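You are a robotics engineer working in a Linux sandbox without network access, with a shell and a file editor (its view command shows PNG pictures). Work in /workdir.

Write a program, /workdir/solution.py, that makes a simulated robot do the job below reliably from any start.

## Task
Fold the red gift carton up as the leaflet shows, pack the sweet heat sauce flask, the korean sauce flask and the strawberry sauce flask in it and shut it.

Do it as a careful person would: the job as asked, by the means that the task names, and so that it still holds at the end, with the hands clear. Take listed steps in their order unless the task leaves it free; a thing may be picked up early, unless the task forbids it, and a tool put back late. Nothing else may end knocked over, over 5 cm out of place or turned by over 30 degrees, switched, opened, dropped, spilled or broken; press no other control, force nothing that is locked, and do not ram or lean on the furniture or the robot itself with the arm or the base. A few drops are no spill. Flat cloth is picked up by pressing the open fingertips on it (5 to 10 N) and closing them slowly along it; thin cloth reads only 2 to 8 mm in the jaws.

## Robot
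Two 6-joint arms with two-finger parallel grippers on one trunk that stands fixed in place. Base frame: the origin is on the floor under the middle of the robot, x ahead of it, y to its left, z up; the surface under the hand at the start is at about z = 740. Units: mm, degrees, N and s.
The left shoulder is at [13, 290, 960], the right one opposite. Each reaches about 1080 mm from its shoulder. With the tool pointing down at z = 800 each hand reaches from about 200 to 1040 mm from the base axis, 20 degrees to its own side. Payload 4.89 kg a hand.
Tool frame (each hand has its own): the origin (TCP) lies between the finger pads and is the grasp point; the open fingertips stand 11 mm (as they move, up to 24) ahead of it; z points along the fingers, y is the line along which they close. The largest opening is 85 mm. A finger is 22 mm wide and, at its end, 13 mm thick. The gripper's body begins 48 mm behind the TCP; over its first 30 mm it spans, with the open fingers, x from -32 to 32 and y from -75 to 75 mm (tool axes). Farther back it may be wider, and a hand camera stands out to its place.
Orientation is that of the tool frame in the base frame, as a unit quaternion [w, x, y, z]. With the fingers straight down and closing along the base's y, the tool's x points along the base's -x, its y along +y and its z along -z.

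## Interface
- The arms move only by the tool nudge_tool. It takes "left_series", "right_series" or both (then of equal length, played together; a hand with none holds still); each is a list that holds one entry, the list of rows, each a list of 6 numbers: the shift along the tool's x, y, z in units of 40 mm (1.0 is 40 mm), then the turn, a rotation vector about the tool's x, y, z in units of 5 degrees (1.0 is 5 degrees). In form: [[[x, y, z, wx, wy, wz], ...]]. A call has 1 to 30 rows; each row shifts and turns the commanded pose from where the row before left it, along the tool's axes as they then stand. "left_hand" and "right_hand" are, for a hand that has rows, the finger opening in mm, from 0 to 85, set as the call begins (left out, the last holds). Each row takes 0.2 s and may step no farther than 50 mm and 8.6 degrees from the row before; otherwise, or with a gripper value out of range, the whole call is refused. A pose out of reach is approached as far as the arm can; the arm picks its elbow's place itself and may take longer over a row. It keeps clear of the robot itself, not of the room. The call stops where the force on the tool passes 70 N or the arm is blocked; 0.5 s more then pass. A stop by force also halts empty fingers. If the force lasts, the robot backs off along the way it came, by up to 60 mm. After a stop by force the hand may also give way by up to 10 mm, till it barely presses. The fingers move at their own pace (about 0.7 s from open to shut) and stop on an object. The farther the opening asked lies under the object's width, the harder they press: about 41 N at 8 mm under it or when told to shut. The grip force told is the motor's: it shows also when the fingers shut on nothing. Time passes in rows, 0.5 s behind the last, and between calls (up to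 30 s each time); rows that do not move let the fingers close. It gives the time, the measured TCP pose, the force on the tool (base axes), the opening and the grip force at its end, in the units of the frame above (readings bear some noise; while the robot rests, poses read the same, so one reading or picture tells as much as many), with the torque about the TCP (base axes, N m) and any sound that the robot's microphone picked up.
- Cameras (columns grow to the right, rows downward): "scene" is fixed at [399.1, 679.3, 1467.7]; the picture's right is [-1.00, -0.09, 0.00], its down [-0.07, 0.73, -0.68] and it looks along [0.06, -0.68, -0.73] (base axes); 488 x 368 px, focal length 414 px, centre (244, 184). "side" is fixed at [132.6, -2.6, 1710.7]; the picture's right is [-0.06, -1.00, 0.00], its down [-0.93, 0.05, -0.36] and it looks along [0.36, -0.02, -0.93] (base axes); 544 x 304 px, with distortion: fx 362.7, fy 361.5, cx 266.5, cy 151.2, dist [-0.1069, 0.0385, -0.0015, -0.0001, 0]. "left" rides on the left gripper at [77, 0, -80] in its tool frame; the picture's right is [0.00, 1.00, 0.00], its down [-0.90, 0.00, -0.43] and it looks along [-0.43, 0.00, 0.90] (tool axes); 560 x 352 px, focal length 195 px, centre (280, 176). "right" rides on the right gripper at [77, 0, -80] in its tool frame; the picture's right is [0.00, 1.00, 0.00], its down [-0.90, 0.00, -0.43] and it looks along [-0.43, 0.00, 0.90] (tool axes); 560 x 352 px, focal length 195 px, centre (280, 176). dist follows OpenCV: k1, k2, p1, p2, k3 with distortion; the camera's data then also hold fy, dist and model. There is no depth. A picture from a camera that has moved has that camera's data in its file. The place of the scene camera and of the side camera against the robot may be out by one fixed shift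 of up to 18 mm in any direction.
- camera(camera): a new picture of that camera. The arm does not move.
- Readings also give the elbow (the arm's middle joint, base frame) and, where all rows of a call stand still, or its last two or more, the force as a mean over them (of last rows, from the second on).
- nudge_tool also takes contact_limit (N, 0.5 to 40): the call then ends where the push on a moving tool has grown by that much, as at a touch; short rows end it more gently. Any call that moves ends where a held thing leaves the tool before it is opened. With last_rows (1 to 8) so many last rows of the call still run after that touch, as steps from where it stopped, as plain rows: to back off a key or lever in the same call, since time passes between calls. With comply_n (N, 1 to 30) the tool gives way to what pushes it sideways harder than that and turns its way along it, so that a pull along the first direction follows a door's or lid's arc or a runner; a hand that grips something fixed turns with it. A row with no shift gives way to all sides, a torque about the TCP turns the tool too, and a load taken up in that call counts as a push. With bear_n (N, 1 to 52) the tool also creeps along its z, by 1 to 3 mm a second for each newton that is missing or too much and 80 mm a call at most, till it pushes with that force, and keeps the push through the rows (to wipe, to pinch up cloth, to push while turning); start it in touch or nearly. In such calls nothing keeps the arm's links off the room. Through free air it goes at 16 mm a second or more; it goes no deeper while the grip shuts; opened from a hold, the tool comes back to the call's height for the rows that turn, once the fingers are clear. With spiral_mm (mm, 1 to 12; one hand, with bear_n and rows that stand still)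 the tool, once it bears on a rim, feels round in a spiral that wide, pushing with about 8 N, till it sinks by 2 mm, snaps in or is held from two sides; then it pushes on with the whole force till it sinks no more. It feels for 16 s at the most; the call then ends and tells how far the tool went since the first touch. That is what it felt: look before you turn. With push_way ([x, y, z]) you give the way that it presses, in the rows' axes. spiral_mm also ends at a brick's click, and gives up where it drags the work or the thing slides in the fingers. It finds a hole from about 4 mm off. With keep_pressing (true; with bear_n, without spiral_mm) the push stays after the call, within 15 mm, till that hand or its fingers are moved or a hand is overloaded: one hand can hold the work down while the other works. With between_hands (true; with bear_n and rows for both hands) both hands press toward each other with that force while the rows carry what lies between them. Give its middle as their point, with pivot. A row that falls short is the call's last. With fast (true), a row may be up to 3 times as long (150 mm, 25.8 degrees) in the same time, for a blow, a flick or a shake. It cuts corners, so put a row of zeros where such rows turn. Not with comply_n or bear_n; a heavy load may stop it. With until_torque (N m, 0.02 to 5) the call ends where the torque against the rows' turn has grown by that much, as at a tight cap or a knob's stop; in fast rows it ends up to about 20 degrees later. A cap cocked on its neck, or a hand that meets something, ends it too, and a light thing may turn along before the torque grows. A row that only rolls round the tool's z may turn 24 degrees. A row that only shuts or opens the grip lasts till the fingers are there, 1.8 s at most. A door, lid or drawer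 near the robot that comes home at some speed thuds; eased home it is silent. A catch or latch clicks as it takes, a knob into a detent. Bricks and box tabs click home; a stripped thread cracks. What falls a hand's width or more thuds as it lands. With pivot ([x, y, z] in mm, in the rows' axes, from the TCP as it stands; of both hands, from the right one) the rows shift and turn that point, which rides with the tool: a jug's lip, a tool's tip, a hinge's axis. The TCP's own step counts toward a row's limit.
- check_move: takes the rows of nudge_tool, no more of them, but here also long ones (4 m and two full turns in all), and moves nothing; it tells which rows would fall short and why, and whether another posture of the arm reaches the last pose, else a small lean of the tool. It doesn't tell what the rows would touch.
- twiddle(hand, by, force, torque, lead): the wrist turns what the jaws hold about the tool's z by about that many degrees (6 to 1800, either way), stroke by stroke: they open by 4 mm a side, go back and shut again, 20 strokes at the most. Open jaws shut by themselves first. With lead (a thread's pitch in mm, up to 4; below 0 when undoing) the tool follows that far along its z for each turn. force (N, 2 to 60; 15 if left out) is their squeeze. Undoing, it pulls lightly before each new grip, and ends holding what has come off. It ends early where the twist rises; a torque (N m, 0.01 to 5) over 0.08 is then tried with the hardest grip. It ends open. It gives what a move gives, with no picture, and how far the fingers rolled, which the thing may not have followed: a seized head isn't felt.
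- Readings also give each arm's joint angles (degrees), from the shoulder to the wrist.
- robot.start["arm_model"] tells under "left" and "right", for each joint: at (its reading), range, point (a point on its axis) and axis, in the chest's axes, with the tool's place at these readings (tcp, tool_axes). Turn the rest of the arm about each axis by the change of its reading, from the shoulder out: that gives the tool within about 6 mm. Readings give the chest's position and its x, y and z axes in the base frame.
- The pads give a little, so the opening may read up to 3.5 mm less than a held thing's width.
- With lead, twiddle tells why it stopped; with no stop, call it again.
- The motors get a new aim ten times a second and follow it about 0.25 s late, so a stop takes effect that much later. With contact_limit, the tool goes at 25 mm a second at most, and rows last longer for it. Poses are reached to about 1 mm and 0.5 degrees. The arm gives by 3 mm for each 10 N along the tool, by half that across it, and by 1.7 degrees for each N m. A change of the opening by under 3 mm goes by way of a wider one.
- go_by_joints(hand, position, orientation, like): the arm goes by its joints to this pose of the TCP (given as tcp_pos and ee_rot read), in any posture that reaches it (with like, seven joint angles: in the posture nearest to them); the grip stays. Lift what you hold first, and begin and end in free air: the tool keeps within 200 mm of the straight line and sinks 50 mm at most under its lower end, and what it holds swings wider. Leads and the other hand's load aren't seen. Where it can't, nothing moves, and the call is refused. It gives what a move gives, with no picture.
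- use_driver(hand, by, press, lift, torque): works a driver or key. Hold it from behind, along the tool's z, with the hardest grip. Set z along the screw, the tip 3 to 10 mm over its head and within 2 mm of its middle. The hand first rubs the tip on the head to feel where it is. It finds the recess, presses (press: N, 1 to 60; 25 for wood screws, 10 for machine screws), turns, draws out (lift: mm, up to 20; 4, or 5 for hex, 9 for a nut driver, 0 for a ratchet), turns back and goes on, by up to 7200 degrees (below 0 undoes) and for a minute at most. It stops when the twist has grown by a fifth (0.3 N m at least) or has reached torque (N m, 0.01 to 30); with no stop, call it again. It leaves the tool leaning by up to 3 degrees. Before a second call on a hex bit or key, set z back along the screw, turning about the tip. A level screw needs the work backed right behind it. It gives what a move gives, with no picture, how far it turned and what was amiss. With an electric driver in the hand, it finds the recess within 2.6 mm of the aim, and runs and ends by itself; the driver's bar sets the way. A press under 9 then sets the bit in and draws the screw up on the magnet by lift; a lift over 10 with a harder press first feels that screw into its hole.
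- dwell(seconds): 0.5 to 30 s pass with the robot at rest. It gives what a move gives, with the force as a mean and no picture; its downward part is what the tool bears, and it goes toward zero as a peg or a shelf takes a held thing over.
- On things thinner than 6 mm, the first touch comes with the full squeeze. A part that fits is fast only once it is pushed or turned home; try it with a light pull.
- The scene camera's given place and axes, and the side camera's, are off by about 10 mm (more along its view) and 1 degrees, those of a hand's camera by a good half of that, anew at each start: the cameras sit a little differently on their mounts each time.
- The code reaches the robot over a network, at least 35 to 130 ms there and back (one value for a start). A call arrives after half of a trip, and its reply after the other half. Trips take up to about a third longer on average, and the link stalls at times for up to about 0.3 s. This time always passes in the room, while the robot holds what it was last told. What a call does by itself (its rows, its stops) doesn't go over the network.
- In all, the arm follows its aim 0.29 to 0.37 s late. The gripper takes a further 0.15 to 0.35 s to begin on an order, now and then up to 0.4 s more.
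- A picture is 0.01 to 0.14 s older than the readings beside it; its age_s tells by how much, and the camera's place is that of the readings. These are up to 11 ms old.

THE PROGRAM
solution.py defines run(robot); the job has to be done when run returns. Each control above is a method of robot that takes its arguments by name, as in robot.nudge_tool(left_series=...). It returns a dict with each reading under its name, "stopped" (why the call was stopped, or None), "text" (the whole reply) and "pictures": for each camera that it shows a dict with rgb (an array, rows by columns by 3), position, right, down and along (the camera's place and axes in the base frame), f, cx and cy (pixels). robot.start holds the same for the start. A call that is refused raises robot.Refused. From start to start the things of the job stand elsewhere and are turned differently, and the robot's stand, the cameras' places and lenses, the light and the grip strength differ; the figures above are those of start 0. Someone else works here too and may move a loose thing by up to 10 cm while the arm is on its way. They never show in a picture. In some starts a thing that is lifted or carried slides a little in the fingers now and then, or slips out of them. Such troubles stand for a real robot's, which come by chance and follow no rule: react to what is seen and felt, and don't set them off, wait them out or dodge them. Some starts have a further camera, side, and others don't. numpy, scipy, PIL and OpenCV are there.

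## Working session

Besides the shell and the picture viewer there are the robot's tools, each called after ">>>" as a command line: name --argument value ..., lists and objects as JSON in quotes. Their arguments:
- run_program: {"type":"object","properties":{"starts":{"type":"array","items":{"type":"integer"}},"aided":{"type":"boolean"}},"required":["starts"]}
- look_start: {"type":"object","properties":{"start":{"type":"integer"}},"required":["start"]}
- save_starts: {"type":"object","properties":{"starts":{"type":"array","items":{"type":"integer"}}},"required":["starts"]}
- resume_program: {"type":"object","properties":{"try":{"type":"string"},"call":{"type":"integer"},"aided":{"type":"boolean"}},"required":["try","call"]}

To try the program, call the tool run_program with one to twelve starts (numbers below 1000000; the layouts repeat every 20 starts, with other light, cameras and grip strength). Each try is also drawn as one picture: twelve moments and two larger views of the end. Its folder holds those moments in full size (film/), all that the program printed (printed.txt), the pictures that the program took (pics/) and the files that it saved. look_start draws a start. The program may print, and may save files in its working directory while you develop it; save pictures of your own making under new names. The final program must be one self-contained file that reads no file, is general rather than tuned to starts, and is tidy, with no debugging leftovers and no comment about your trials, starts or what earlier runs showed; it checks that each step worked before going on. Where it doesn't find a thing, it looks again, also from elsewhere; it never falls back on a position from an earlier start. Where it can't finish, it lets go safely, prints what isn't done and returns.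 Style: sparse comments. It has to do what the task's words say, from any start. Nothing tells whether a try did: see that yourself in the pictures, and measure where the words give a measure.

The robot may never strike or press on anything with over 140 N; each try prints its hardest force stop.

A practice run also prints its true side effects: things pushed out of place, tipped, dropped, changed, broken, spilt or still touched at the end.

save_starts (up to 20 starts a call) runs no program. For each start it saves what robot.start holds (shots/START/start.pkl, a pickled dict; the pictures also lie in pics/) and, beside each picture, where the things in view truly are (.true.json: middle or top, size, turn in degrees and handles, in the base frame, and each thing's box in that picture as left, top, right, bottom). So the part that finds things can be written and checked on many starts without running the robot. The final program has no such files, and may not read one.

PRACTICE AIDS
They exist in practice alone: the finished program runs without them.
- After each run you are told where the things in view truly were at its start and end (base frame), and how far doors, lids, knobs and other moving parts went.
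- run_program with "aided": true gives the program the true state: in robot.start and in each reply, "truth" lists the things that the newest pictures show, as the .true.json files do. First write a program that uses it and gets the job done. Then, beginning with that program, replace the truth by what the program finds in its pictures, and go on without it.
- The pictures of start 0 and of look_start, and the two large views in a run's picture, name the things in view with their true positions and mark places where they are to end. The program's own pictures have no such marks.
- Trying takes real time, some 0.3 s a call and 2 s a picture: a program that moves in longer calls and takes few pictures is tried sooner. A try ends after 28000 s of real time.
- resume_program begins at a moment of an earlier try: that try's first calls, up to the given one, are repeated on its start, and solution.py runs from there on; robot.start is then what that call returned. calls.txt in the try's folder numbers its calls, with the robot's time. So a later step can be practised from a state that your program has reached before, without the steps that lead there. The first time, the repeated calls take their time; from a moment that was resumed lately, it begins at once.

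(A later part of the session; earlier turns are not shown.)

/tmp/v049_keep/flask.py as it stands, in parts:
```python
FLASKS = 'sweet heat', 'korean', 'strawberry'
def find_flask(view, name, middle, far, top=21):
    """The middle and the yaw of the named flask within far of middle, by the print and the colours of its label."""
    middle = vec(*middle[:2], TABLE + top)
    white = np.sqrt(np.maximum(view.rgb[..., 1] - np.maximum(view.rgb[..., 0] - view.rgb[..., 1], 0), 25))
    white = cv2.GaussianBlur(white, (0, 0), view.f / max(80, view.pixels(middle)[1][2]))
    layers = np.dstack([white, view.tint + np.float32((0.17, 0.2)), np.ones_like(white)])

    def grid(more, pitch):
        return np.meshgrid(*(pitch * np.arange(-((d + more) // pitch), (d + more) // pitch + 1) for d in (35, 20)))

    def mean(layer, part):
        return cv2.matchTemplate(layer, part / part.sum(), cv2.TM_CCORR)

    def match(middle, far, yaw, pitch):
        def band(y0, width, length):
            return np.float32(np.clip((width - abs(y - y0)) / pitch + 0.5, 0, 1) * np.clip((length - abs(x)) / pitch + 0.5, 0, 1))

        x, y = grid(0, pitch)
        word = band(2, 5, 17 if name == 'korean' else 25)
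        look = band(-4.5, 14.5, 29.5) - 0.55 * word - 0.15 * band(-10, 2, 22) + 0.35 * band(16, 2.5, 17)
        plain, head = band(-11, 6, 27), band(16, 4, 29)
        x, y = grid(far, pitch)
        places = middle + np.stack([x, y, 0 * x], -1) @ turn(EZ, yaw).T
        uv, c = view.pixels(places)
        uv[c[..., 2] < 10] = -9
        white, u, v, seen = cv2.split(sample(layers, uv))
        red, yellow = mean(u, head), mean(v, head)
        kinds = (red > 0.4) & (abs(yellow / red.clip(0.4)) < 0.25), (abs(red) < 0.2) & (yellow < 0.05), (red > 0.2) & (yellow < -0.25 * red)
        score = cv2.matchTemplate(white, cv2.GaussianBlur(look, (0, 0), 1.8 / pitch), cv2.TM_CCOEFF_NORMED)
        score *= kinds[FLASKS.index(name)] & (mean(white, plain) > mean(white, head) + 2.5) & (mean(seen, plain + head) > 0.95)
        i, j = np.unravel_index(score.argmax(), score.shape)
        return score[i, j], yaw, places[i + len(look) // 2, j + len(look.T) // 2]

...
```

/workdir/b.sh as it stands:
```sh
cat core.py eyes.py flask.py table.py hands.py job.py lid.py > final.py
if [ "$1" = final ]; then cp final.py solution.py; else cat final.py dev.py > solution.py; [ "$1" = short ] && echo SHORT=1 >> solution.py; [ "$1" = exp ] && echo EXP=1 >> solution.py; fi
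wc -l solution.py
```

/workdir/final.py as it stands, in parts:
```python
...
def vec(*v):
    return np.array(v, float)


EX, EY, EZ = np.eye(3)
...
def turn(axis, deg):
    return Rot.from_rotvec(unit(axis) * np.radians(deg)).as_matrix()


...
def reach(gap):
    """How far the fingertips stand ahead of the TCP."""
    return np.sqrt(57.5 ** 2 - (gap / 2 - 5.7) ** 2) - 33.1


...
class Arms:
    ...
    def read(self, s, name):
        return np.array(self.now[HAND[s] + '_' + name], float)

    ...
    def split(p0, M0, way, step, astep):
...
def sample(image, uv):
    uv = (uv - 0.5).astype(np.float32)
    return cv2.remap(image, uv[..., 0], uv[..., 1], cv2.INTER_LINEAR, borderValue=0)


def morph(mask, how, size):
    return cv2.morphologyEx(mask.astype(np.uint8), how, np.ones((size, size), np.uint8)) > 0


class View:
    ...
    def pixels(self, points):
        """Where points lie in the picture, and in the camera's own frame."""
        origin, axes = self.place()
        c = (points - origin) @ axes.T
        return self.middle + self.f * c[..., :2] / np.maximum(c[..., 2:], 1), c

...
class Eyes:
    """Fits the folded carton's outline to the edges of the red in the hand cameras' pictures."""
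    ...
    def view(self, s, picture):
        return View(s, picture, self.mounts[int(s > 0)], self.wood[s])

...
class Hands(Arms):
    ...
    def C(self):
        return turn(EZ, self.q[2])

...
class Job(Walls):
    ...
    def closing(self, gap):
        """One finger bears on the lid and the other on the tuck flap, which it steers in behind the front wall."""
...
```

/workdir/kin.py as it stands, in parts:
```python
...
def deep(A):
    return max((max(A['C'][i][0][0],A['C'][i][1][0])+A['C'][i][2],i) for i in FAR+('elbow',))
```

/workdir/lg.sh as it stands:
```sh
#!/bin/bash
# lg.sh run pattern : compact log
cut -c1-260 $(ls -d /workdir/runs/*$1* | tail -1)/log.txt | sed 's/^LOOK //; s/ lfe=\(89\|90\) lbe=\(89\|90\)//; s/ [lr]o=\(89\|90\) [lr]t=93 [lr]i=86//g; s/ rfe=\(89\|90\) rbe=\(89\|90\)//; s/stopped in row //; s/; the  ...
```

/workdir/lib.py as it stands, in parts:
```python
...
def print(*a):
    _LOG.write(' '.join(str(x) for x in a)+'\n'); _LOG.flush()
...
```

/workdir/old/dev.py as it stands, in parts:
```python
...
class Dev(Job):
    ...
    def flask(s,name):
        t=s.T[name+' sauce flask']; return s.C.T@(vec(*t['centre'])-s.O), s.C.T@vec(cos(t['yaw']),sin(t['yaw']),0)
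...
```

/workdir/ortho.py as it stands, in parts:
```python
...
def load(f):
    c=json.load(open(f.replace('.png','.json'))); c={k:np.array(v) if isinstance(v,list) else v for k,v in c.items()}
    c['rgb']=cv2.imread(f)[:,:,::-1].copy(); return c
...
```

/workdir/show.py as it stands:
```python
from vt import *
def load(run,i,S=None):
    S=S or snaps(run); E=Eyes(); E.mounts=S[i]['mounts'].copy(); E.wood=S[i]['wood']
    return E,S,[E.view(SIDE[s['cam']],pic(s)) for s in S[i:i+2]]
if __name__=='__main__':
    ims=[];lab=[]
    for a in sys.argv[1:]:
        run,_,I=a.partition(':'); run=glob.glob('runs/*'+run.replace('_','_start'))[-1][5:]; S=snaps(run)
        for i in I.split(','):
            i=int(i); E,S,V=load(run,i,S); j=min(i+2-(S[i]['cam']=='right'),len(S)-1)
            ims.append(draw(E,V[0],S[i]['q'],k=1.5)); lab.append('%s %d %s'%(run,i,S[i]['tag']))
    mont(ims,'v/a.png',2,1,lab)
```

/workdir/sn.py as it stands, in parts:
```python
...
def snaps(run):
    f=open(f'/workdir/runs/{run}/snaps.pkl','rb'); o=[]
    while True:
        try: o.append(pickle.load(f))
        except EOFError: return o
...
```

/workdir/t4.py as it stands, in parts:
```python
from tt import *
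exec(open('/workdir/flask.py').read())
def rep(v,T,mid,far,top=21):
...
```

```bash
cd /workdir && ./lg.sh 054_start392 | grep -n "" | sed -n '/EXP/,$p' | grep -v "hold_rim.*hold_down\|lift" | cut -c1-200 | head -60
```

```text
421:EXP sabotage back wall=91.0 lid=86.1 tuck flap=None front wall=86.2 [533.0, 235.0, 741.0] -87.0
422: shut:1460 go l [-9.4 13.6 169.5] F [-0.2 0.3 -0.3] g 0.3 other [0.4 0.2 25.2]
424: inspect:1308 travel l [-159.7 -9.1 205.3] F [0.8 -0.2 0. ] g 0.3
425: inspect:1308 travel r [160.4 -9.8 205. ] F [-0.3 0.4 0. ] g 0.0
426:inspect:1313 p115 t807 0.92 [532.8 232.7 -86.1] moved 1 err [2.3 -0.4] 0.9 | fr=87 ba=91 li=51 fl=46 lw=92 rw=94
427:INSPECT False 142.1
428: shut:1316 go r [189.9 -39.6 204.7] F [0.1 0.2 0. ] g 0.0
429: hold_rim:1244 approach r [88.6 -16.1 92.1] F [-0. -0.2 0.2] g 0.0
430:hold_rim:1244 p117 t815 0.92 [532.7 233.7 -86. ] moved 1 err [1.2 -0.3] 1.0 | fr=86 ba=91 li=51 fl=45 lw=92 rw=94
435: hold_rim:1249 shift r [87.4 -15.9 70.4] F [1.1 -2.4 24. ] g 0.0
436: reopen:1297 approach l [-26. -120.8 97.6] F [-0.7 -0.6 0. ] g 0.3 other [0.6 -2.7 24.4]
437:reopen:1297 p119 t828 0.94 [533.6 235. -86.2] moved 2 err [0. 0.6] 0.8 | fr=85 ba=91 li=51 fl=44 lw=92 rw=93
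438: reopen:1298 go l [-24.6 -59.4 205.5] F [-0.7 0. 0.6] g 0.3 other [0.9 -1.2 22.3]
439: reopen:1299 go l [-154. -60.1 204.7] F [0.8 -0.4 0. ] g 0.3 other [1.6 -0.7 24.3]
441: inspect:1308 travel l [-160.8 -9.5 205.5] F [-0.4 0.7 0.8] g 0.3
442: inspect:1308 travel r [159.4 -8.9 205.3] F [0.1 0.5 -0.4] g 0.0
443:inspect:1313 p123 t842 0.95 [533.7 233.2 -86. ] moved 2 err [1.8 0.6] 1.0 | fr=87 ba=85 li=-8 fl=59 lw=97 lo=89 lt=93(89) li=86(90) rw=94
444: hold_rim:1244 approach r [89.5 -15.4 92.5] F [-0.7 0.8 0.5] g 0.0
445:hold_rim:1244 p125 t844 0.95 [533.8 234.4 -85.9] moved 1 err [0.7 0.7] 1.1 | fr=87 ba=85 li=-8 fl=58 lw=97 rw=93
450: hold_rim:1249 shift r [87.8 -14.8 70.3] F [1.2 -2.4 24.2] g 0.0
451: STOP 11 (left hand): the arm was blocked (hand on something outside)
452: close:1283 approach l [-10.1 74.6 228. ] F [-1. -0.2 0.3] g 55.9 other [0.9 1.1 3. ]
453:FAILED a hand met something on its way
454: STOP 8 (left hand): the arm was blocked (hand on something outside)
455: let_go:1336 play l [-10.8 87.3 245.5] F [-0.3 -0.1 0.4] g 62.2
456: let_go:1336 play r [107.4 -14.5 207.3] F [-0.5 -0.2 0. ] g 62.1
```

```bash
cd /workdir && grep SURVEY runs/054_start*/log.txt | cut -c1-90; for r in 387 395 383 386 389 398; do echo $r; ./lg.sh 054_start$r | sed -n '/^EXP/,$p' | grep "^inspect\|^close\|STOP" | cut -c1-150 | sed 's/moved.*|//; s/ lw=.*//'; done; cat > /tmp/c.py <<'E'
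import sys; sys.path.insert(0,'/workdir'); import kin
exec(open('/workdir/final.py').read())
class J(Job):
    def __init__(s): pass
    def slope(s): return s.sl
j=J()
O=vec(533,234,740); C=turn(EZ,-86)
for j.sl in (65,70,77,80,85,90,95):
    t,M=j.closing(56)[0]; p=O+C@(t-M[:,2]*reach(56)); k=kin.ik(-1,p,C@M); print(j.sl,t.round(),kin.deep(k),round(np.degrees(np.arctan2(-M[1,2],-M[2,2]))))
E
python3 /tmp/c.py; cat ft.py; python3 - <<'E'
import pickle,cv2,numpy as np
f=open('/workdir/runs/054_start381/snaps.pkl','rb'); S=[]
while True:
    try: S.append(pickle.load(f))
    except EOFError: break
I=[i for i,s in enumerate(S) if s['tag'].startswith(('seek','pick','pack'))]; print([(i,S[i]['tag']) for i in I])
ims=[cv2.imdecode(S[i]['pic']['rgb'],1) for i in (82,83,84,85,90,91)]
cv2.imwrite('/workdir/v/a.png',np.vstack([np.hstack(ims[k:k+2]) for k in (0,2,4)])[...,::-1])
E
```

```text
runs/054_start381/log.txt:SURVEY [324.4 329.7 -74.5] front 200.0 back 850.0 A [424. 266. -
runs/054_start383/log.txt:SURVEY [487.6 180.6 -56.3] front 260.0 back 895.0 A [456. 250. -
runs/054_start386/log.txt:SURVEY [ 378.5  310.6 -115. ] front 250.0 back 900.0 A [456. 306
runs/054_start387/log.txt:SURVEY [401.9 247.6 -81.3] front 210.0 back 850.0 A [432. 298. -
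runs/054_start389/log.txt:SURVEY [538.5 138.3 -96.8] front 355.0 back 1000.0 A [536. 250. 
runs/054_start392/log.txt:SURVEY [439.2  82.8  -8. ] front 210.0 back 850.0 A [432. 194. -
runs/054_start395/log.txt:SURVEY [432.1 208.3 -79.3] front 260.0 back 900.0 A [456. 250. -
runs/054_start398/log.txt:SURVEY [573.6 229.6 -63.1] front 355.0 back 995.0 A [536. 250. -
387
inspect:1313 p112 t769 0.92 [535.5 236.1 -89.4]  fr=85 ba=91 li=52 fl=43
inspect:1313 p120 t800 0.97 [536.3 237.1 -89.4]  fr=85 ba=84 li=-6 fl=48
close:1283 p124 t812 0.92 [537.3 238. -89.5]  fr=84 ba=84 li=-5 fl=47
inspect:1313 p128 t837 0.97 [535.7 236.9 -89.4]  fr=87 ba=89 li=95 fl=88
395
inspect:1313 p108 t722 0.90 [528.6 232.4 -87.9]  fr=86 ba=90 li=52 fl=44
inspect:1313 p116 t756 0.90 [529.1 233.6 -87.9]  fr=86 ba=88 li=-5 fl=100(49)
close:1283 p120 t768 0.84 [530. 236. -88.]  fr=85 ba=89 li=-4 fl=100(49) lfe=89 lbe=88
inspect:1313 p124 t792 0.98 [528.9 233.9 -87.8]  fr=87 ba=89 li=95 fl=88 lfe=89 lbe=88
383
inspect:1313 p107 t738 0.95 [538.8 232.4 -86.2]  fr=87 ba=91 li=51 fl=44
inspect:1313 p115 t772 0.95 [539.2 233. -86.1]  fr=87 ba=85 li=-6 fl=49
close:1283 p119 t784 0.93 [539.4 233.8 -86.5]  fr=87 ba=85 li=-6 fl=48
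 STOP 7 (left hand): the held thing left the tool
inspect:1313 p123 t814 0.99 [539.9 233. -86.2]  fr=89 ba=91 li=85 fl=88
386
inspect:1313 p111 t746 0.91 [529. 235.8 -90.1]  fr=87 ba=91 li=50 fl=44
inspect:1313 p119 t780 0.84 [529.6 235.8 -90. ]  fr=87 ba=86 li=39 fl=51
inspect:1313 p127 t805 0.98 [529.8 236.8 -90. ]  fr=87 ba=85 li=-8 fl=53
close:1283 p131 t817 0.88 [530.5 238.7 -90.1]  fr=86 ba=84 li=-6 fl=52 lfe=89 lbe=88
 STOP 18 (left hand): the held thing left the tool
inspect:1313 p135 t848 0.90 [529.7 236.9 -89.9]  fr=87 ba=91 li=46 fl=55 lfe=89 lbe=88
inspect:1313 p143 t874 0.95 [530.3 237.9 -89.9]  fr=87 ba=88 li=-3 fl=59 lfe=89 lbe=88
close:1283 p147 t887 0.91 [530.5 239.7 -90.4]  fr=86 ba=88 li=-5 fl=57 lfe=89 lbe=87
 STOP 13 (left hand): the held thing left the tool
inspect:1313 p151 t917 0.98 [529.9 238. -89.7]  fr=89 ba=90 li=96 fl=88 lfe=89 lbe=87
389
inspect:1313 p107 t750 0.91 [529.6 232.4 -86.8]  fr=86 ba=91 li=49 fl=45
inspect:1313 p115 t784 0.94 [530.4 233. -86.6]  fr=86 ba=85 li=-8 fl=53
close:1283 p119 t796 0.95 [530.7 233.3 -86.7]  fr=85 ba=85 li=-7 fl=51
 STOP 7 (left hand): the held thing left the tool
inspect:1313 p123 t827 0.98 [530.5 232.2 -86.7]  fr=89 ba=90 li=97 fl=88
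398
inspect:1313 p107 t750 0.91 [530.5 236.4 -90.7]  fr=84 ba=91 li=51 fl=43
inspect:1313 p115 t783 0.93 [531.1 237. -90.6]  fr=85 ba=88 fl=114(49)
close:1283 p119 t796 0.79 [531.4 238.9 -90.5]  fr=85 ba=89 li=-3 fl=116(49)
inspect:1313 p123 t820 0.97 [530. 237.8 -89.9]  fr=87 ba=90 li=95 fl=88
65 [-10. 116. 196.] (np.float64(916.0248527461937), 'w3') 54
70 [-10. 105. 201.] (np.float64(889.7958695791524), 'w3') 49
77 [-10.  89. 207.] (np.float64(849.7395480117095), 'w3') 42
80 [-10.  82. 208.] (np.float64(831.5110369927953), 'w3') 39
85 [-10.  70. 210.] (np.float64(799.8987703428056), 'w3') 34
90 [-10.  58. 211.] (np.float64(766.9567375891413), 'w3') 29
95 [-10.  58. 211.] (np.float64(766.9567375891413), 'w3') 29
from show import *
from multiprocessing import Pool
cv2.setNumThreads(1)
src=open(os.environ.get('F','flask.py')).read() if (os:=__import__('os')) else 0
src=re.sub(r"return \(label \+ (.*), yaw\) if score .* else None",r"return label + \1, yaw, score",src)
g=dict(globals()); exec(src,g); f=g['find_flask']
def one(run):
    out=[]; S=snaps(run)
    for i,s in enumerate(S):
        tag=s['tag'].split(':')[0]
        if tag not in('seek','pick','packed'): continue
        E,_,V=load(run,i,S); v=V[0]; T={t['name']:t for t in s['truth'] or []}
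        for n in FLASKS:
            t=T.get(n+' sauce flask'); mid=vec(*s['now']['right_tcp_pos']); far=dict(seek=260,pick=110,packed=40)[tag]
            if tag=='seek' and (i+len(n))%2: continue
            if tag=='packed': mid=s['q']
            top=t['centre'][2]-731 if t and tag=='packed' else 21
            p,y,sc=f(v,n,mid,far,top)
            e=(np.hypot(*(p[:2]-t['centre'][:2])),(y-t['yaw']+180)%360-180) if t else (99,99)
            d=np.hypot(*(mid[:2]-t['centre'][:2])) if t else 999
            due=d<dict(seek=230,pick=30,packed=30)[tag] and (tag!='packed' or t['centre'][2]==max(u['centre'][2] for k,u in T.items() if 'sauce' in k and np.hypot(*(mid[:2]-u['centre'][:2]))<40))
            out.append((e[0]<8 and abs(e[1])<8,float(sc),run,i,tag,n,p[:2],e,due))
    return out
if __name__=='__main__':
    O=sum(Pool(2).map(one,[r[5:] for a in sys.argv[1:] for r in sorted(glob.glob('runs/'+a+'*'))],1),[])
    np.set_printoptions(precision=2)
    A=sorted([o for o in O if o[8]],key=lambda o:o[1]*o[0]); print('due',len(A),np.percentile([o[1] for o in A],[5,10,50,90]))
    for o in A[:14]: print('  %.2f'%o[1],o[0],o[2][-3:],*o[3:6],np.round(o[7]))
    A=sorted([o for o in O if not o[0]],key=lambda o:-o[1]); print('wrong',len(A))
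    for o in A[:8]: print('  %.2f'%o[1],o[2][-3:],*o[3:6],np.round(o[7]))
    print('err',np.percentile([np.abs(o[7]) for o in O if o[0] and o[4]=='pick' and o[8]],[50,90,100],axis=0))
[(78, 'seek:1085'), (79, 'pick:1111'), (82, 'seek:1085'), (83, 'seek:1085'), (84, 'seek:1085'), (85, 'pack:1443'), (86, 'seek:1085'), (87, 'seek:1085'), (88, 'seek:1085'), (89, 'seek:1085'), (90, 'seek:1085'), (91, 'pick:1111'), (92, 'pick:1111'), (93, 'seek:1085')]
```

View /workdir/v/a.png

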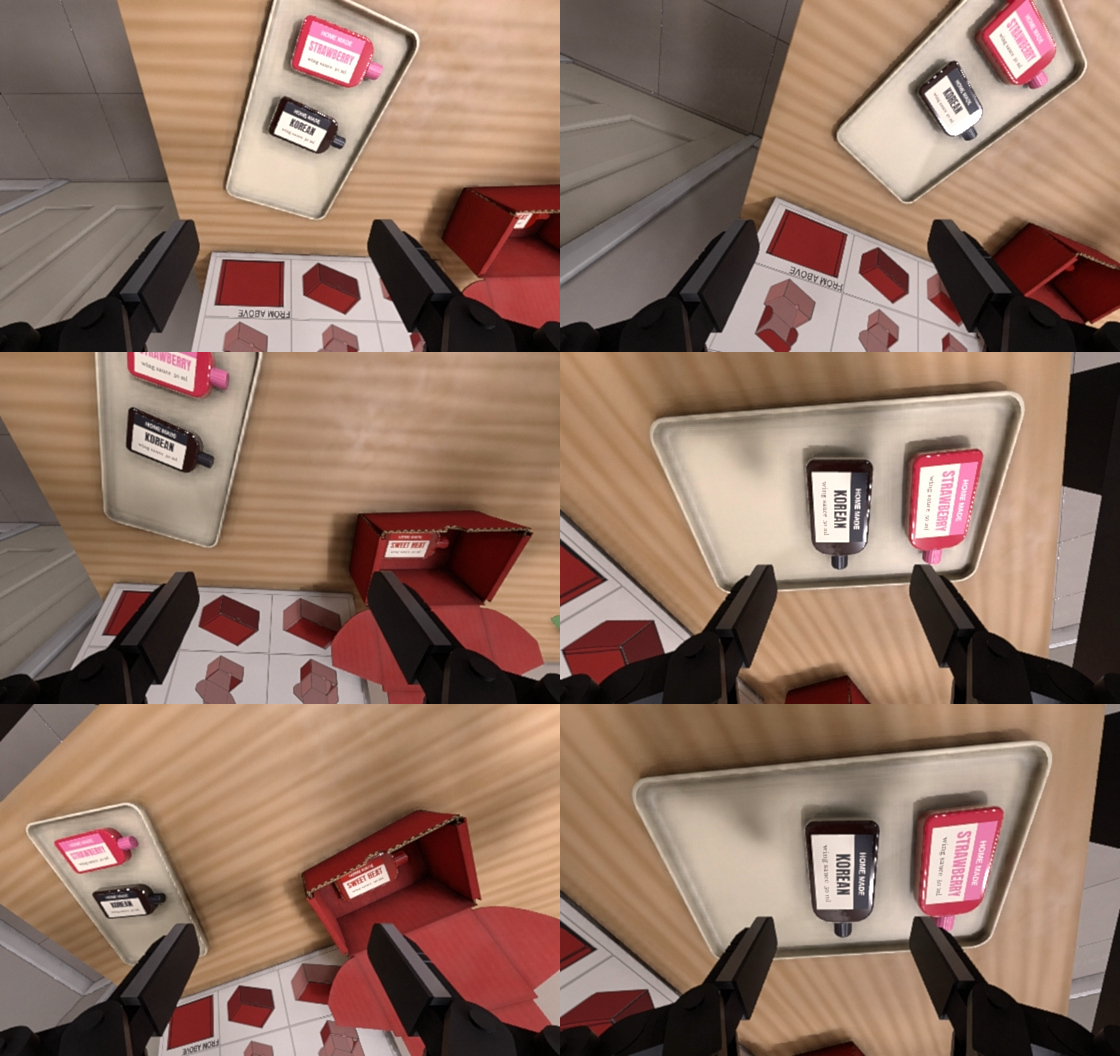

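```bash
cd /workdir && ./lg.sh 054_start386 | grep -n "" | sed -n '/:EXP/,$p' | grep -v "hold_rim.*hold_down\|lift\|travel\|hold_rim.*approach" | cut -c1-160 | head -32; python3 - <<'E'
import pickle,glob,re,cv2,numpy as np
exec(open('/workdir/final.py').read())
np.set_printoptions(precision=0,suppress=True,linewidth=200)
o=[]
for d in sorted(glob.glob('/workdir/runs/04[6-9]_*')+glob.glob('/workdir/runs/05*')):
    try: f=open(d+'/snaps.pkl','rb')
    except: continue
    S=[]
    while True:
        try: S.append(pickle.load(f))
        except EOFError: break
    if d.endswith('054_start386'):
        C=[l.split() for l in open(d+'/calls.txt') if l[0].isdigit()]; T={int(c[0]):(float(c[1]),c[3]) for c in C}
        for s in S:
            if s['tag'].startswith('close') and s['cam']=='right': print([round(T[k+1][0]-T[k][0],1) for k in range(s['n'],s['n']+9)])
    for s in S:
        if s['tag'].startswith('pick'):
            p=dict(s['pic']); p['rgb']=cv2.imdecode(p['rgb'],1); e=Eyes(); e.mounts=s['mounts']; e.wood=s['wood']; v=e.view(1,p)
            t=min((t for t in s['truth'] if 'sauce' in t['name']),key=lambda t:np.hypot(*(np.array(t['centre'][:2])-s['now']['right_tcp_pos'][:2])))
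            x,y=np.meshgrid(np.arange(-35,12,1.),np.arange(-17,0,1.))
            P=vec(*t['centre'][:2],761)+np.stack([x,y,0*x],-1)@turn(EZ,t['yaw']).T; uv,_=v.pixels(P)
            im=cv2.remap(p['rgb'],uv[...,0].astype('f4'),uv[...,1].astype('f4'),cv2.INTER_LINEAR).reshape(-1,3)
            o.append((np.percentile(im,70,axis=0),d[-3:])); break
o.sort(key=lambda a:a[0][1]); print(len(o),*['%s:%d,%d,%d'%(n,*c) for c,n in o])
E
```

```text
403:EXP sabotage back wall=91.1 lid=85.9 tuck flap=None front wall=87.6 [529.0, 236.0, 741.0] -90.0
404: shut:1460 go l [-9.4 13.9 168.7] F [-0.6 -1. 0. ] g 0.4 other [2.4 -1.6 24.4]
408:inspect:1313 p111 t746 0.91 [529. 235.8 -90.1] moved 1 err [0.2 0.] -0.1 | fr=87 ba=91 li=50 fl=44 lw=93 rw=96
409:INSPECT False 141.2
410: shut:1316 go r [190. -40.3 204.6] F [0.2 0.1 0.6] g 0.1
412:hold_rim:1244 p113 t754 0.92 [529.1 235.9 -90.2] moved 1 err [0.1 0.1] -0.2 | fr=87 ba=91 li=50 fl=44 lw=93 rw=96
417: hold_rim:1249 shift r [87. -14.7 71.1] F [0.3 -1.6 23.9] g 0.1
418: reopen:1297 approach l [-25.2 -122.3 99.5] F [-0.2 1.1 0.2] g 0.4 other [0.8 -1.7 23.9]
419:reopen:1297 p115 t766 0.95 [530.2 236.7 -91.1] moved 4 err [0.2 1.2] -1.1 | fr=85 ba=91 li=49 fl=43 lw=93 rw=96
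420: reopen:1298 go l [-25. -59.7 207.6] F [1.3 -1.3 0.3] g 0.4 other [0.3 0. 22.4]
421: reopen:1299 go l [-155.7 -58. 207.8] F [-0. 0.7 0.2] g 0.4 other [0. -1.1 24.3]
425:inspect:1313 p119 t780 0.84 [529.6 235.8 -90. ] moved 4 err [1.2 0.6] -0.0 | fr=87 ba=86 li=39 fl=51 lw=93 rw=97
427:hold_rim:1244 p121 t782 0.89 [529.3 236.2 -90.1] moved 1 err [0.8 0.3] -0.1 | fr=87 ba=85 li=39 fl=51 lw=93 rw=96
432: hold_rim:1249 shift r [87.1 -13.9 70.8] F [0.9 0.5 23.4] g 0.1
433: reopen:1297 approach l [-25.4 -96. 140.4] F [0.1 0.3 0.1] g 0.4 other [-0. 1. 23.5]
434:reopen:1297 p123 t793 0.95 [530.3 237.4 -90.9] moved 4 err [-0.4 1.3] -0.9 | fr=86 ba=85 li=39 fl=50 lw=94 rw=93
435: reopen:1298 go l [-25.2 -55.4 194.4] F [0.4 0.1 0.3] g 0.4 other [1.6 1.4 23. ]
436: reopen:1299 go l [-154.3 -55. 196.8] F [0.6 -0.7 -0.5] g 0.4 other [1.4 -1. 23.1]
440:inspect:1313 p127 t805 0.98 [529.8 236.8 -90. ] moved 4 err [0.2 0.8] -0.0 | fr=87 ba=85 li=-8 fl=53 lw=94 rw=93
442:hold_rim:1244 p129 t807 0.97 [529.6 236.8 -90.3] moved 1 err [0.2 0.6] -0.3 | fr=87 ba=85 li=-7 fl=53 lw=95 rw=94
448: close:1283 approach l [-10.3 88.2 207. ] F [0.3 -0.6 0.8] g 56.8 other [0.3 0.1 26. ]
449:close:1283 p131 t817 0.88 [530.5 238.7 -90.1] moved 2 err [-1.7 0.5] -0.1 | fr=86 ba=84 li=-6 fl=52 lfe=89 lbe=88 lw=95 rw=94
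450: STOP 18 (left hand): the held thing left the tool
451: close:1285 go r [89.9 -14.1 70.3] F [6.9 -2.6 16. ] g 0.1
452: close:1285 go r [89.7 -14. 70.1] F [6.1 -6.6 22.9] g 0.1
453: close:1285 go r [89.7 -13.9 70.1] F [3.7 -2.4 25.7] g 0.1
454: close:1285 go l [-9.5 -28.1 87.2] F [1.1 2.8 1.7] g 56.1 other [3.8 -2.5 25.4]
455: close:1287 go l [-9.8 -25.9 80.3] F [0.5 2.6 9.2] g 57.7 other [3. -2.2 25.6]
456: close:1289 go l [-8.7 -17.2 143.9] F [-0.7 0.4 -0.1] g 55.6 other [2.9 -1.7 25.2]
460:inspect:1313 p135 t848 0.90 [529.7 236.9 -89.9] moved 2 err [1.1 -0.3] -0.9 | fr=87 ba=91 li=46 fl=55 lfe=89 lbe=88 lw=95 lo=89 lt=93(89) li=86(90) rw=94
462:hold_rim:1244 p137 t850 0.90 [529.7 237.4 -90. ] moved 1 err [0.6 -0.3] -1.0 | fr=87 ba=91 li=46 fl=55 lfe=89 lbe=88 lw=95 rw=94
467: hold_rim:1249 shift r [88.8 -14.1 69.9] F [1.1 -0.5 25. ] g 0.1
[5.4, 5.7, 4.1, 1.6, 1.3, 1.5, 1.3, 2.5, 3.1]
[5.3, 4.8, 3.1, 1.5, 1.3, 1.4, 1.9, 2.5, 4.0]
54 375:127,118,110 328:123,123,124 315:133,125,121 305:149,135,123 398:146,139,128 333:149,141,128 370:144,144,138 389:143,144,140 323:149,145,140 339:150,147,144 211:157,149,135 321:153,149,138 361:159,153,148 383:161,156,148 337:162,157,148 332:164,158,152 316:160,159,156 200:168,160,151 303:168,160,155 324:162,160,156 395:172,163,153 304:173,164,157 331:170,164,157 213:172,165,156 318:183,165,153 319:174,166,157 341:171,166,161 367:174,167,165 379:184,168,156 326:176,169,166 314:172,170,162 362:173,171,165 344:181,171,163 306:175,172,166 359:190,172,161 217:178,173,167 312:179,173,162 302:176,174,170 329:177,177,174 309:181,178,170 207:184,179,170 378:184,179,172 387:180,182,184 352:184,183,173 364:192,183,172 386:193,185,170 201:193,190,180 310:193,191,188 327:196,194,185 336:206,194,186 392:199,196,186 322:202,197,193 308:216,201,190 381:224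,209,200
```

```bash
cd /workdir && sed -n 60,233p eyes.py; cat vt.py | head -40; nproc
```

```text
            A.append(A[j] @ turns[k])
        return np.array(A), np.array(b)

    def inside(self, q, inset=5):
        A, b = self.fold(q)
        return (each(A[self.panel], self.rim - self.out * inset) + b[self.panel])[self.straight]


def each(A, v):
    return np.einsum('nij,nj->ni', A, v)


def sample(image, uv):
    uv = (uv - 0.5).astype(np.float32)
    return cv2.remap(image, uv[..., 0], uv[..., 1], cv2.INTER_LINEAR, borderValue=0)


def morph(mask, how, size):
    return cv2.morphologyEx(mask.astype(np.uint8), how, np.ones((size, size), np.uint8)) > 0


class View:
    """A hand camera's picture. mount corrects the camera's given place and axes, wood is the table's hue in it."""

    def __init__(self, s, picture, mount, wood):
        self.s, self.picture, self.mount = s, picture, mount
        self.f, self.middle = picture['f'], vec(picture['cx'], picture['cy'])
        self.rgb = cv2.GaussianBlur(picture['rgb'].astype(np.float32), (0, 0), 0.6)
        self.size = self.rgb.shape[1::-1]
        self.tint = tint = -np.diff(np.log(self.rgb + 6), axis=2) - np.float32(wood)
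        self.red = morph(tint[..., 0] > 0.36, cv2.MORPH_OPEN, 2)
        self.wood = (abs(tint[..., 0] - 0.04) < 0.14) & (abs(tint[..., 1] - 0.03) < 0.13) & (self.rgb[..., 0] > 40)
        dark = (self.rgb[..., 0] < 48) & ~self.red
        self.open = morph(np.pad(~morph(dark, cv2.MORPH_OPEN, 6)[1:-1, 1:-1], 1), cv2.MORPH_ERODE, 11)
        self.contrast = self.rgb[..., 0] - self.rgb[..., 1] * np.exp(wood[0] + 0.1)

    def place(self):
        axes = np.array([self.picture[k] for k in ('right', 'down', 'along')], float)
        return self.picture['position'] + self.mount[:3] @ axes, Rot.from_rotvec(np.radians(-self.mount[3:])).as_matrix() @ axes

    def pixels(self, points):
        """Where points lie in the picture, and in the camera's own frame."""
        origin, axes = self.place()
        c = (points - origin) @ axes.T
        return self.middle + self.f * c[..., :2] / np.maximum(c[..., 2:], 1), c

    def lookup(self, image, points):
        uv, c = self.pixels(points)
        u, v = np.moveaxis(np.floor(uv).astype(int), -1, 0)
        seen = (c[..., 2] > 10) & (u >= 0) & (u < self.size[0]) & (v >= 0) & (v < self.size[1])
        return image[v * seen, u * seen] * seen

    def cast(self, uv, height):
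        origin, axes = self.place()
        rays = np.c_[(uv - self.middle) / self.f, np.ones(len(uv))] @ axes
        return origin + rays * (TABLE + height - origin[2]) / rays[:, 2:]


Fit = namedtuple('Fit', 'q doubt share score')


class Eyes:
    """Fits the folded carton's outline to the edges of the red in the hand cameras' pictures."""

    def __init__(self):
        self.shape = Shape()
        self.mounts = np.zeros((2, 6))
        self.wood = {s: vec(0.2, 0.24) for s in HAND}

    def view(self, s, picture):
        return View(s, picture, self.mounts[int(s > 0)], self.wood[s])

    def learn_wood(self, views, q):
        """Takes the table's hue in each camera from round the flat blank."""
        around = self.shape.inside(q, -25)
        for s in HAND:
            tints = [view.tint[tuple(view.pixels(around)[0][view.lookup(view.open & ~view.red, around)].astype(int).T[::-1])]
                     for view in views if view.s == s]
            if sum(map(len, tints)) > 20:
                self.wood[s] = self.wood[s] + np.median(np.concatenate(tints), axis=0)
        return [self.view(view.s, view.picture) for view in views]

    def outline(self, view, A, b):
        """The carton's faces as the camera sees them: their rims' points and pixels, and the area that they cover."""
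        shape = self.shape
        facing = np.sign(((view.place()[0] - b) * A[:, :, 2]).sum(1) - 1.5)
        P = each(A[shape.panel], shape.rim + np.outer(facing[shape.panel] * 1.5, EZ)) + b[shape.panel]
        uv, c = view.pixels(P)
        cover = np.zeros(view.size[::-1], np.uint8)
        for k in range(len(A)):
            corners = uv[(shape.panel == k) & (c[:, 2] > 12)]
            if len(corners) > 2:
                cv2.fillPoly(cover, [np.round((corners - 0.5) * 8).astype(np.int32)], 1, shift=3)
        return P, uv, c, cover

    def edges(self, view, q, span):
        """For points of the outline: how far the red's edge lies off, its slopes by state and mount, its spread."""
        shape = self.shape
        A, b = shape.fold(q)
        P, uv, c, cover = self.outline(view, A, b)
        along, out = (view.pixels(P + each(A[shape.panel], d) * 0.5)[0] - uv for d in (shape.along, shape.out))
        n = along[:, ::-1] * (1, -1) / (np.linalg.norm(along, axis=1, keepdims=True) + 1e-9)
        n *= np.sign((n * out).sum(1, keepdims=True))
        scale = view.f / np.maximum(c[:, 2], 1)
        probes = uv[:, None] + n[:, None] * np.stack([scale * 0 + 2, scale + 3, 3 * scale + 4], 1)[..., None]
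        use = shape.straight & (c[:, 2] > 25) & (abs(uv - view.middle) < view.middle - 4).all(1)
        use &= (sample(cover, probes) == 0).all(1) & (sample(cover, (uv - 3 * n)[None])[0] > 0)
        use &= sample(view.open.astype(np.uint8), uv[None])[0] > 0
        if not use.any():
            return np.zeros(0), np.zeros((0, len(q) + 6)), np.zeros(0)
        P, uv, c, n, scale, panel = P[use], uv[use], c[use], n[use], scale[use], shape.panel[use]

        far = int(min(60, span * scale.max() + 2))
        t = np.arange(-far - 4, far + 5)
        line = uv[:, None] + n[:, None] * t[:, None]
        red, level, clear = (sample(image.astype(np.float32), line) for image in (view.red, view.contrast, view.open))
        step = sum(red[:, 4 - i:len(t) - 4 - i] - red[:, 4 + i:len(t) - 4 + i] for i in (1, 2, 3, 4)) / 4
        step *= (clear[:, 4:-4] > 0.5) & (abs(t[4:-4]) <= span * scale[:, None] + 2)
        best = np.argmax(step - 0.2 * abs(t[4:-4]) / far, 1)
        rows = np.arange(len(uv))[:, None]
        near = best[:, None] + np.arange(1, 8)
        drop = np.maximum(level[rows, near - 1] - level[rows, near + 1], 0) ** 2 + 1e-6
        off = np.where(step[rows[:, 0], best] > 0.6, (drop * t[near]).sum(1) / drop.sum(1), np.inf)

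        by_camera = scale[:, None] * np.c_[n, -(n * c[:, :2]).sum(1) / c[:, 2]]
        by_place = by_camera @ view.place()[1]
        axes, points = each(A, shape.hinges), each(A, shape.points) + b
        axes[0] = EZ
        by_crease = (np.cross(axes, P[:, None] - points) * by_place[:, None]).sum(2) * shape.carries[panel]
        slopes = np.c_[by_place[:, :2], np.radians(by_crease), -by_camera, np.radians(np.cross(by_camera, c))]
        return off, slopes, np.hypot(0.6, 0.5 * scale)

    def fit(self, views, guess, doubt, calibrate=False):
        """The likeliest state near guess; with calibrate, the cameras' mounts are fitted along."""
        q, size = guess.copy(), len(guess)
        prior = np.r_[doubt, np.tile((6, 6, 6, 0.7, 0.7, 0.7), 2) if calibrate else np.full(12, 1e-4)] ** -2.0
        for span in (16, 11, 7, 4.5, 3, 2, 1.5, 1.5):
            H, g = np.diag(prior), prior * np.r_[guess - q, -self.mounts.ravel() * calibrate]
            hits = total = 0
            for view in views:
                off, slopes, spread = self.edges(view, q, span)
                hits, total = hits + np.sum(abs(off) < 3.5 * spread), total + len(off)
                found = np.isfinite(off)
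                off, slopes, spread = off[found], slopes[found], spread[found]
                w = 1 / (1 + (off / spread / span) ** 2) ** 2 / (2.5 * spread) ** 2
                part = np.r_[:size, size + 6 * (view.s > 0) + np.arange(6)]
                H[np.ix_(part, part)] += slopes.T @ (slopes * w[:, None])
                g[part] += slopes.T @ (w * off)
            change = np.linalg.solve(H, g)
            q += change[:size]
            self.mounts += change[size:].reshape(2, 6) * calibrate
        return Fit(q, np.sqrt(np.diag(np.linalg.inv(H)))[:size], hits / (total + 5), 2 * hits - total)

    def favour(self, views, q, other):
        """By how many pixels the red's area speaks for the state other rather than for q."""
        votes = 0
        for view in views:
            a, b = (self.outline(view, *self.shape.fold(state))[3] > 0 for state in (q, other))
            votes += np.where(view.red == b, 1, -1)[morph(a != b, cv2.MORPH_ERODE, 3) & view.open].sum()
        return votes

    def search(self, views, q, far, yaws, pitch):
        """The place within far of the state's own where most of the carton falls on red."""
        ticks = np.arange(-far, far + 1, pitch)
        shifts = np.stack(np.meshgrid(ticks, ticks, [0]), -1).reshape(-1, 1, 3)
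        best = -np.inf, q
        for yaw in yaws:
            turned = q + np.eye(len(q))[2] * yaw
            points = self.shape.inside(turned)[::7] + shifts
            score = sum(view.lookup(view.red * 1 - view.wood, points).sum(1) for view in views)
            if score.max() > best[0]:
                turned[:2] += shifts[score.argmax(), 0, :2]
                best = score.max(), turned
        return best[1]
exec(open('/workdir/final.py').read())
import time,sys,pickle,json,glob
from sn import *; from mont import mont
np.set_printoptions(precision=1,suppress=True,linewidth=220)
SIDE={'left':L,'right':R}
NAMES={'front':'front wall','back':'back wall','lid':'lid','flap':'tuck flap'}
for h in SIDE:
    for a,b in {'front ear':'front ear','back ear':'back ear','wing':'lid wing','outer':'outer wall','top':'wall top','inner':'inner wall'}.items(): NAMES[h+' '+a]=h+' '+b
def true_q(E,S,i):
    q=np.zeros(19)
    for s in S[:i+1]:
        for t in s['truth'] or []:
            if t['name']=='red gift carton': q[:3]=*t['centre'][:2],t['yaw']
    for a,b in NAMES.items(): q[E.shape.index[a]]=S[i]['known'].get(b) or 0
    return q
def draw(E,v,q,span=1.5,k=2):
    im=cv2.resize(v.picture['rgb'][:,:,::-1],None,fx=k,fy=k,interpolation=cv2.INTER_CUBIC); im=np.clip(im*1.3,0,255).astype(np.uint8)
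    P,uv,c,cover=E.outline(v,*E.shape.fold(q))
    for p,z in zip(uv,c[:,2]):
        if z>12 and abs(p).max()<2000: cv2.circle(im,tuple(int(x) for x in (p*k-.5)*8),8,(255,255,0),-1,cv2.LINE_AA,3)
    return im
def calib(run,S=None):
    S=S or snaps(run); E=Eyes()
    sv=[E.view(SIDE[s['cam']],pic(s)) for s in S if s['tag']=='survey']
    t=time.time(); q=np.zeros(19); q[:2]=500,200
    q=E.search(sv,q,280,range(-180,180,6),14); t1=time.time()-t
    q=E.fit(sv,q,np.r_[20,20,6,np.full(16,.01)],True)[0]
    E.learn_wood(sv,q); i=[i for i,s in enumerate(S) if s['tag']=='survey'][0]
    print(run,'survey',q[:3],true_q(E,S,i)[:3],'%.1fs'%t1,E.mounts.ravel(),E.wood[L]*100,E.wood[R]*100)
    I=[i for i,s in enumerate(S) if s['tag']=='travel first'][:6]
    V=[E.view(SIDE[S[i]['cam']],pic(S[i])) for i in I]; tq=true_q(E,S,I[0]); t=time.time()
    q,sd,share,score=E.fit(V,tq+np.r_[3,-3,1,np.zeros(16)],np.r_[20,20,6,np.full(16,.01)],True)
    print('   calib',q[:3],tq[:3],sd[:3]*10,E.mounts.ravel(),'%.2f %d %.1fs'%(share,score,time.time()-t),[round(float(np.median(abs(E.edges(v,q,1.5)[0]))),2) for v in V])
    return E,S,V,q
if __name__=='__main__':
    for run in sys.argv[1:]: E,S,V,q=calib(run)
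    mont([draw(E,v,q) for v in V[:4]],'v/a.png',2,1)
2
```

```bash
cd /workdir && grep -h "CROWD\|DREW" runs/054*/log.txt | tr '\n' ';'; echo; ./lg.sh 054_start395 | sed -n '/CROWD/,/stow/p' | cut -c1-130; python3 - <<'E'
s=open('/workdir/flask.py').read()
s=s.replace('''    white = np.sqrt(np.maximum(view.rgb[..., 1] - np.maximum(view.rgb[..., 0] - view.rgb[..., 1], 0), 25))
    white[morph(view.rgb.min(2) > 215, cv2.MORPH_DILATE, 7)] = 7  # glare lies on the glossy flask, not on its label
    white = cv2.GaussianBlur(white, (0, 0), view.f / max(80, view.pixels(middle)[1][2]))
    layers = np.dstack([white, view.tint + np.float32((0.17, 0.2)), np.ones_like(white)])
''','''    white = np.sqrt(np.maximum(view.rgb[..., 1] - np.maximum(view.rgb[..., 0] - view.rgb[..., 1], 0), 25))
    # The brightest spots are either glare on the glossy flask or, in strong light, the label itself.
    whites = np.dstack([white] + [np.where(morph(view.rgb.min(2) > level, cv2.MORPH_DILATE, 7), 7, white) for level in (215, 245)])
    whites = cv2.GaussianBlur(whites, (0, 0), view.f / max(80, view.pixels(middle)[1][2]))
    colours = np.dstack([view.tint + np.float32((0.17, 0.2)), np.ones_like(white)])
''')
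s=s.replace('''        white, u, v, seen = cv2.split(sample(layers, uv))
''','''        u, v, seen = cv2.split(sample(colours, uv))
''')
s=s.replace('''        score = cv2.matchTemplate(white, cv2.GaussianBlur(look, (0, 0), 1.8 / pitch), cv2.TM_CCOEFF_NORMED)
        score *= kinds[FLASKS.index(name)] & (mean(white, plain) > mean(white, head) + 2.5) & (mean(seen, plain + head) > 0.95)
''','''        look = cv2.GaussianBlur(look, (0, 0), 1.8 / pitch)
        score = np.max([cv2.matchTemplate(w, look, cv2.TM_CCOEFF_NORMED) * (mean(w, plain) > mean(w, head) + 2.5)
                        for w in cv2.split(sample(whites, uv))], 0)
        score *= kinds[FLASKS.index(name)] & (mean(seen, plain + head) > 0.95)
''')
open('/workdir/flask.py','w').write(s)
E
./b.sh final; time python3 ft.py 054 050_start319
```

```text
CROWD -81.8;DREW [-20.1 -12.1   0. ];CROWD -83.0;DREW [-21.6   1.2   0. ];CROWD 84.1;DREW [ 0.7 -3.4  0. ];DREW [ 14.1 -14.    0. ];CROWD 82.4;DREW [-10.6 -19.2   0. ];CROWD -82.5;DREW [-0.4 21.4  0. ];CROWD -82.0;DREW [ 1.  21.9  0. ];CROWD -82.7;DREW [-19.9  -9.9   0. ];
CROWD -82.0
 pack:1449 go r [345.7 -10. 42.8] F [-0.2 -0.2 -0.1] g 25.5
 pack:1449 go r [344.4 -8.3 7.5] F [-0.2 0.8 -0.3] g 25.5
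 pack:1449 grip r [344.3 -8.3 7.1] F [-0.1 0.1 -0.1] g 16.0
 pack:1450 shift r [370. -11.4 8.2] F [0.3 -0.2 0.4] g 16.0
 pack:1450 shift r [369.1 -11. 67.6] F [-0.2 -0.1 -0.2] g 25.2
 seek:1084 travel r [361.1 -94.3 190.1] F [-0.1 0.7 -0.6] g 84.4
FLASK sweet heat seek:1085 (array([571.3, -142.1]), 176) ([571.0, -140.0, 752.0], 175.0, 0)
 pick:1110 travel r [379.9 34.8 71. ] F [0.2 -0.2 -0.6] g 70.1
FLASK sweet heat pick:1111 (array([571.2, -140.8]), 176) ([571.0, -140.0, 752.0], 175.0, 0)
 pick:1119 go r [377. 35.4 30.2] F [-0.1 0.4 -0.2] g 70.1
 pick:1120 go r [376.6 35.2 20.7] F [0.9 0.2 1.7] g 70.1
 pick:1122 go r [376.4 35.1 26.6] F [0.2 0.7 0.9] g 70.1
 pick:1123 grip r [376.4 35.4 22.9] F [-0.2 -0.1 -0. ] g 54.7
 pick:1124 go r [376.9 35.9 20.9] F [1. -0.5 0.5] g 54.7
 draw_clear:1091 shift r [376.8 35.9 20.8] F [-0.3 -1.5 6.5] g 55.1
 draw_clear:1094 shift r [376.9 35.9 45.1] F [0.2 -0.5 0.2] g 55.2
 draw_clear:1095 go r [372. -12.5 41.5] F [0.3 -0.2 0. ] g 25.9
 draw_clear:1096 go r [371.5 -10.8 9.6] F [0.3 -0.4 -0.1] g 25.9
 draw_clear:1098 grip r [371.5 -10.9 9.1] F [0.1 0.1 0. ] g 16.1
 draw_clear:1099 shift r [348.9 -9. 9.2] F [0.5 0.1 -0.3] g 16.1
 draw_clear:1100 shift r [349.7 -9. 70.4] F [-0.3 0. 0.2] g 25.9
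DREW [1. 21.9 0. ]
 pick:1110 travel r [357.1 69.7 105.2] F [-0.7 0.2 -0.1] g 70.2
FLASK sweet heat pick:1111 (array([572. , -120.1]), 176) ([572.0, -118.0, 752.0], 176.0, 0)
 pick:1119 go r [356.7 35.4 31.1] F [-0.6 -0.9 -0.5] g 70.2
 pick:1120 go r [355.3 38. 16.3] F [-0.3 -0.3 1.1] g 70.2
 pick:1123 grip r [355.3 37.9 12.6] F [-0. 0. -0.2] g 55.3
 pick:1124 go r [355.6 37.2 9.5] F [0. 0. 0.1] g 55.3
 pick:1127 grip r [355.6 37.1 8.6] F [-0.1 -0.4 0.1] g 50.2
 stow:1143 play r [0.4 -5.4 99.1] F [0.4 -0.3 0.6] g 50.2
1355 solution.py
due 100 [0.84 0.88 0.96 0.97]
  0.58 False 381 84 seek strawberry [49. 32.]
  0.62 False 381 88 seek strawberry [ 38. -24.]
  0.60 False 395 74 seek strawberry [50. 58.]
  0.61 True 395 76 seek strawberry [ 5. -6.]
  0.80 True 319 80 seek sweet heat [3. 2.]
  0.84 True 319 84 pick sweet heat [ 2. -1.]
  0.86 True 319 81 pick sweet heat [2. 0.]
  0.87 True 319 88 pick sweet heat [2. 0.]
  0.87 True 319 85 pick sweet heat [2. 0.]
  0.88 True 319 76 pick sweet heat [2. 0.]
  0.88 True 319 82 pick sweet heat [ 1. -1.]
  0.88 True 319 75 pick sweet heat [2. 0.]
  0.88 True 319 89 pick sweet heat [ 2. -1.]
  0.88 True 319 79 pick sweet heat [2. 0.]
wrong 70
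  0.82 386 84 seek sweet heat [274.  -6.]
  0.80 392 88 seek sweet heat [565. -92.]
  0.77 398 80 seek sweet heat [403.  22.]
  0.76 383 80 seek sweet heat [438.  30.]
  0.76 392 89 pick sweet heat [566. -98.]
  0.75 319 86 seek korean [225.  -4.]
  0.75 383 81 pick sweet heat [437.  30.]
  0.74 386 90 pick korean [ 167. -150.]
err [[1.75 0.25]
 [2.53 1.  ]
 [2.79 1.  ]]
real	1m0.015s
user	1m48.442s
sys	0m2.346s
```

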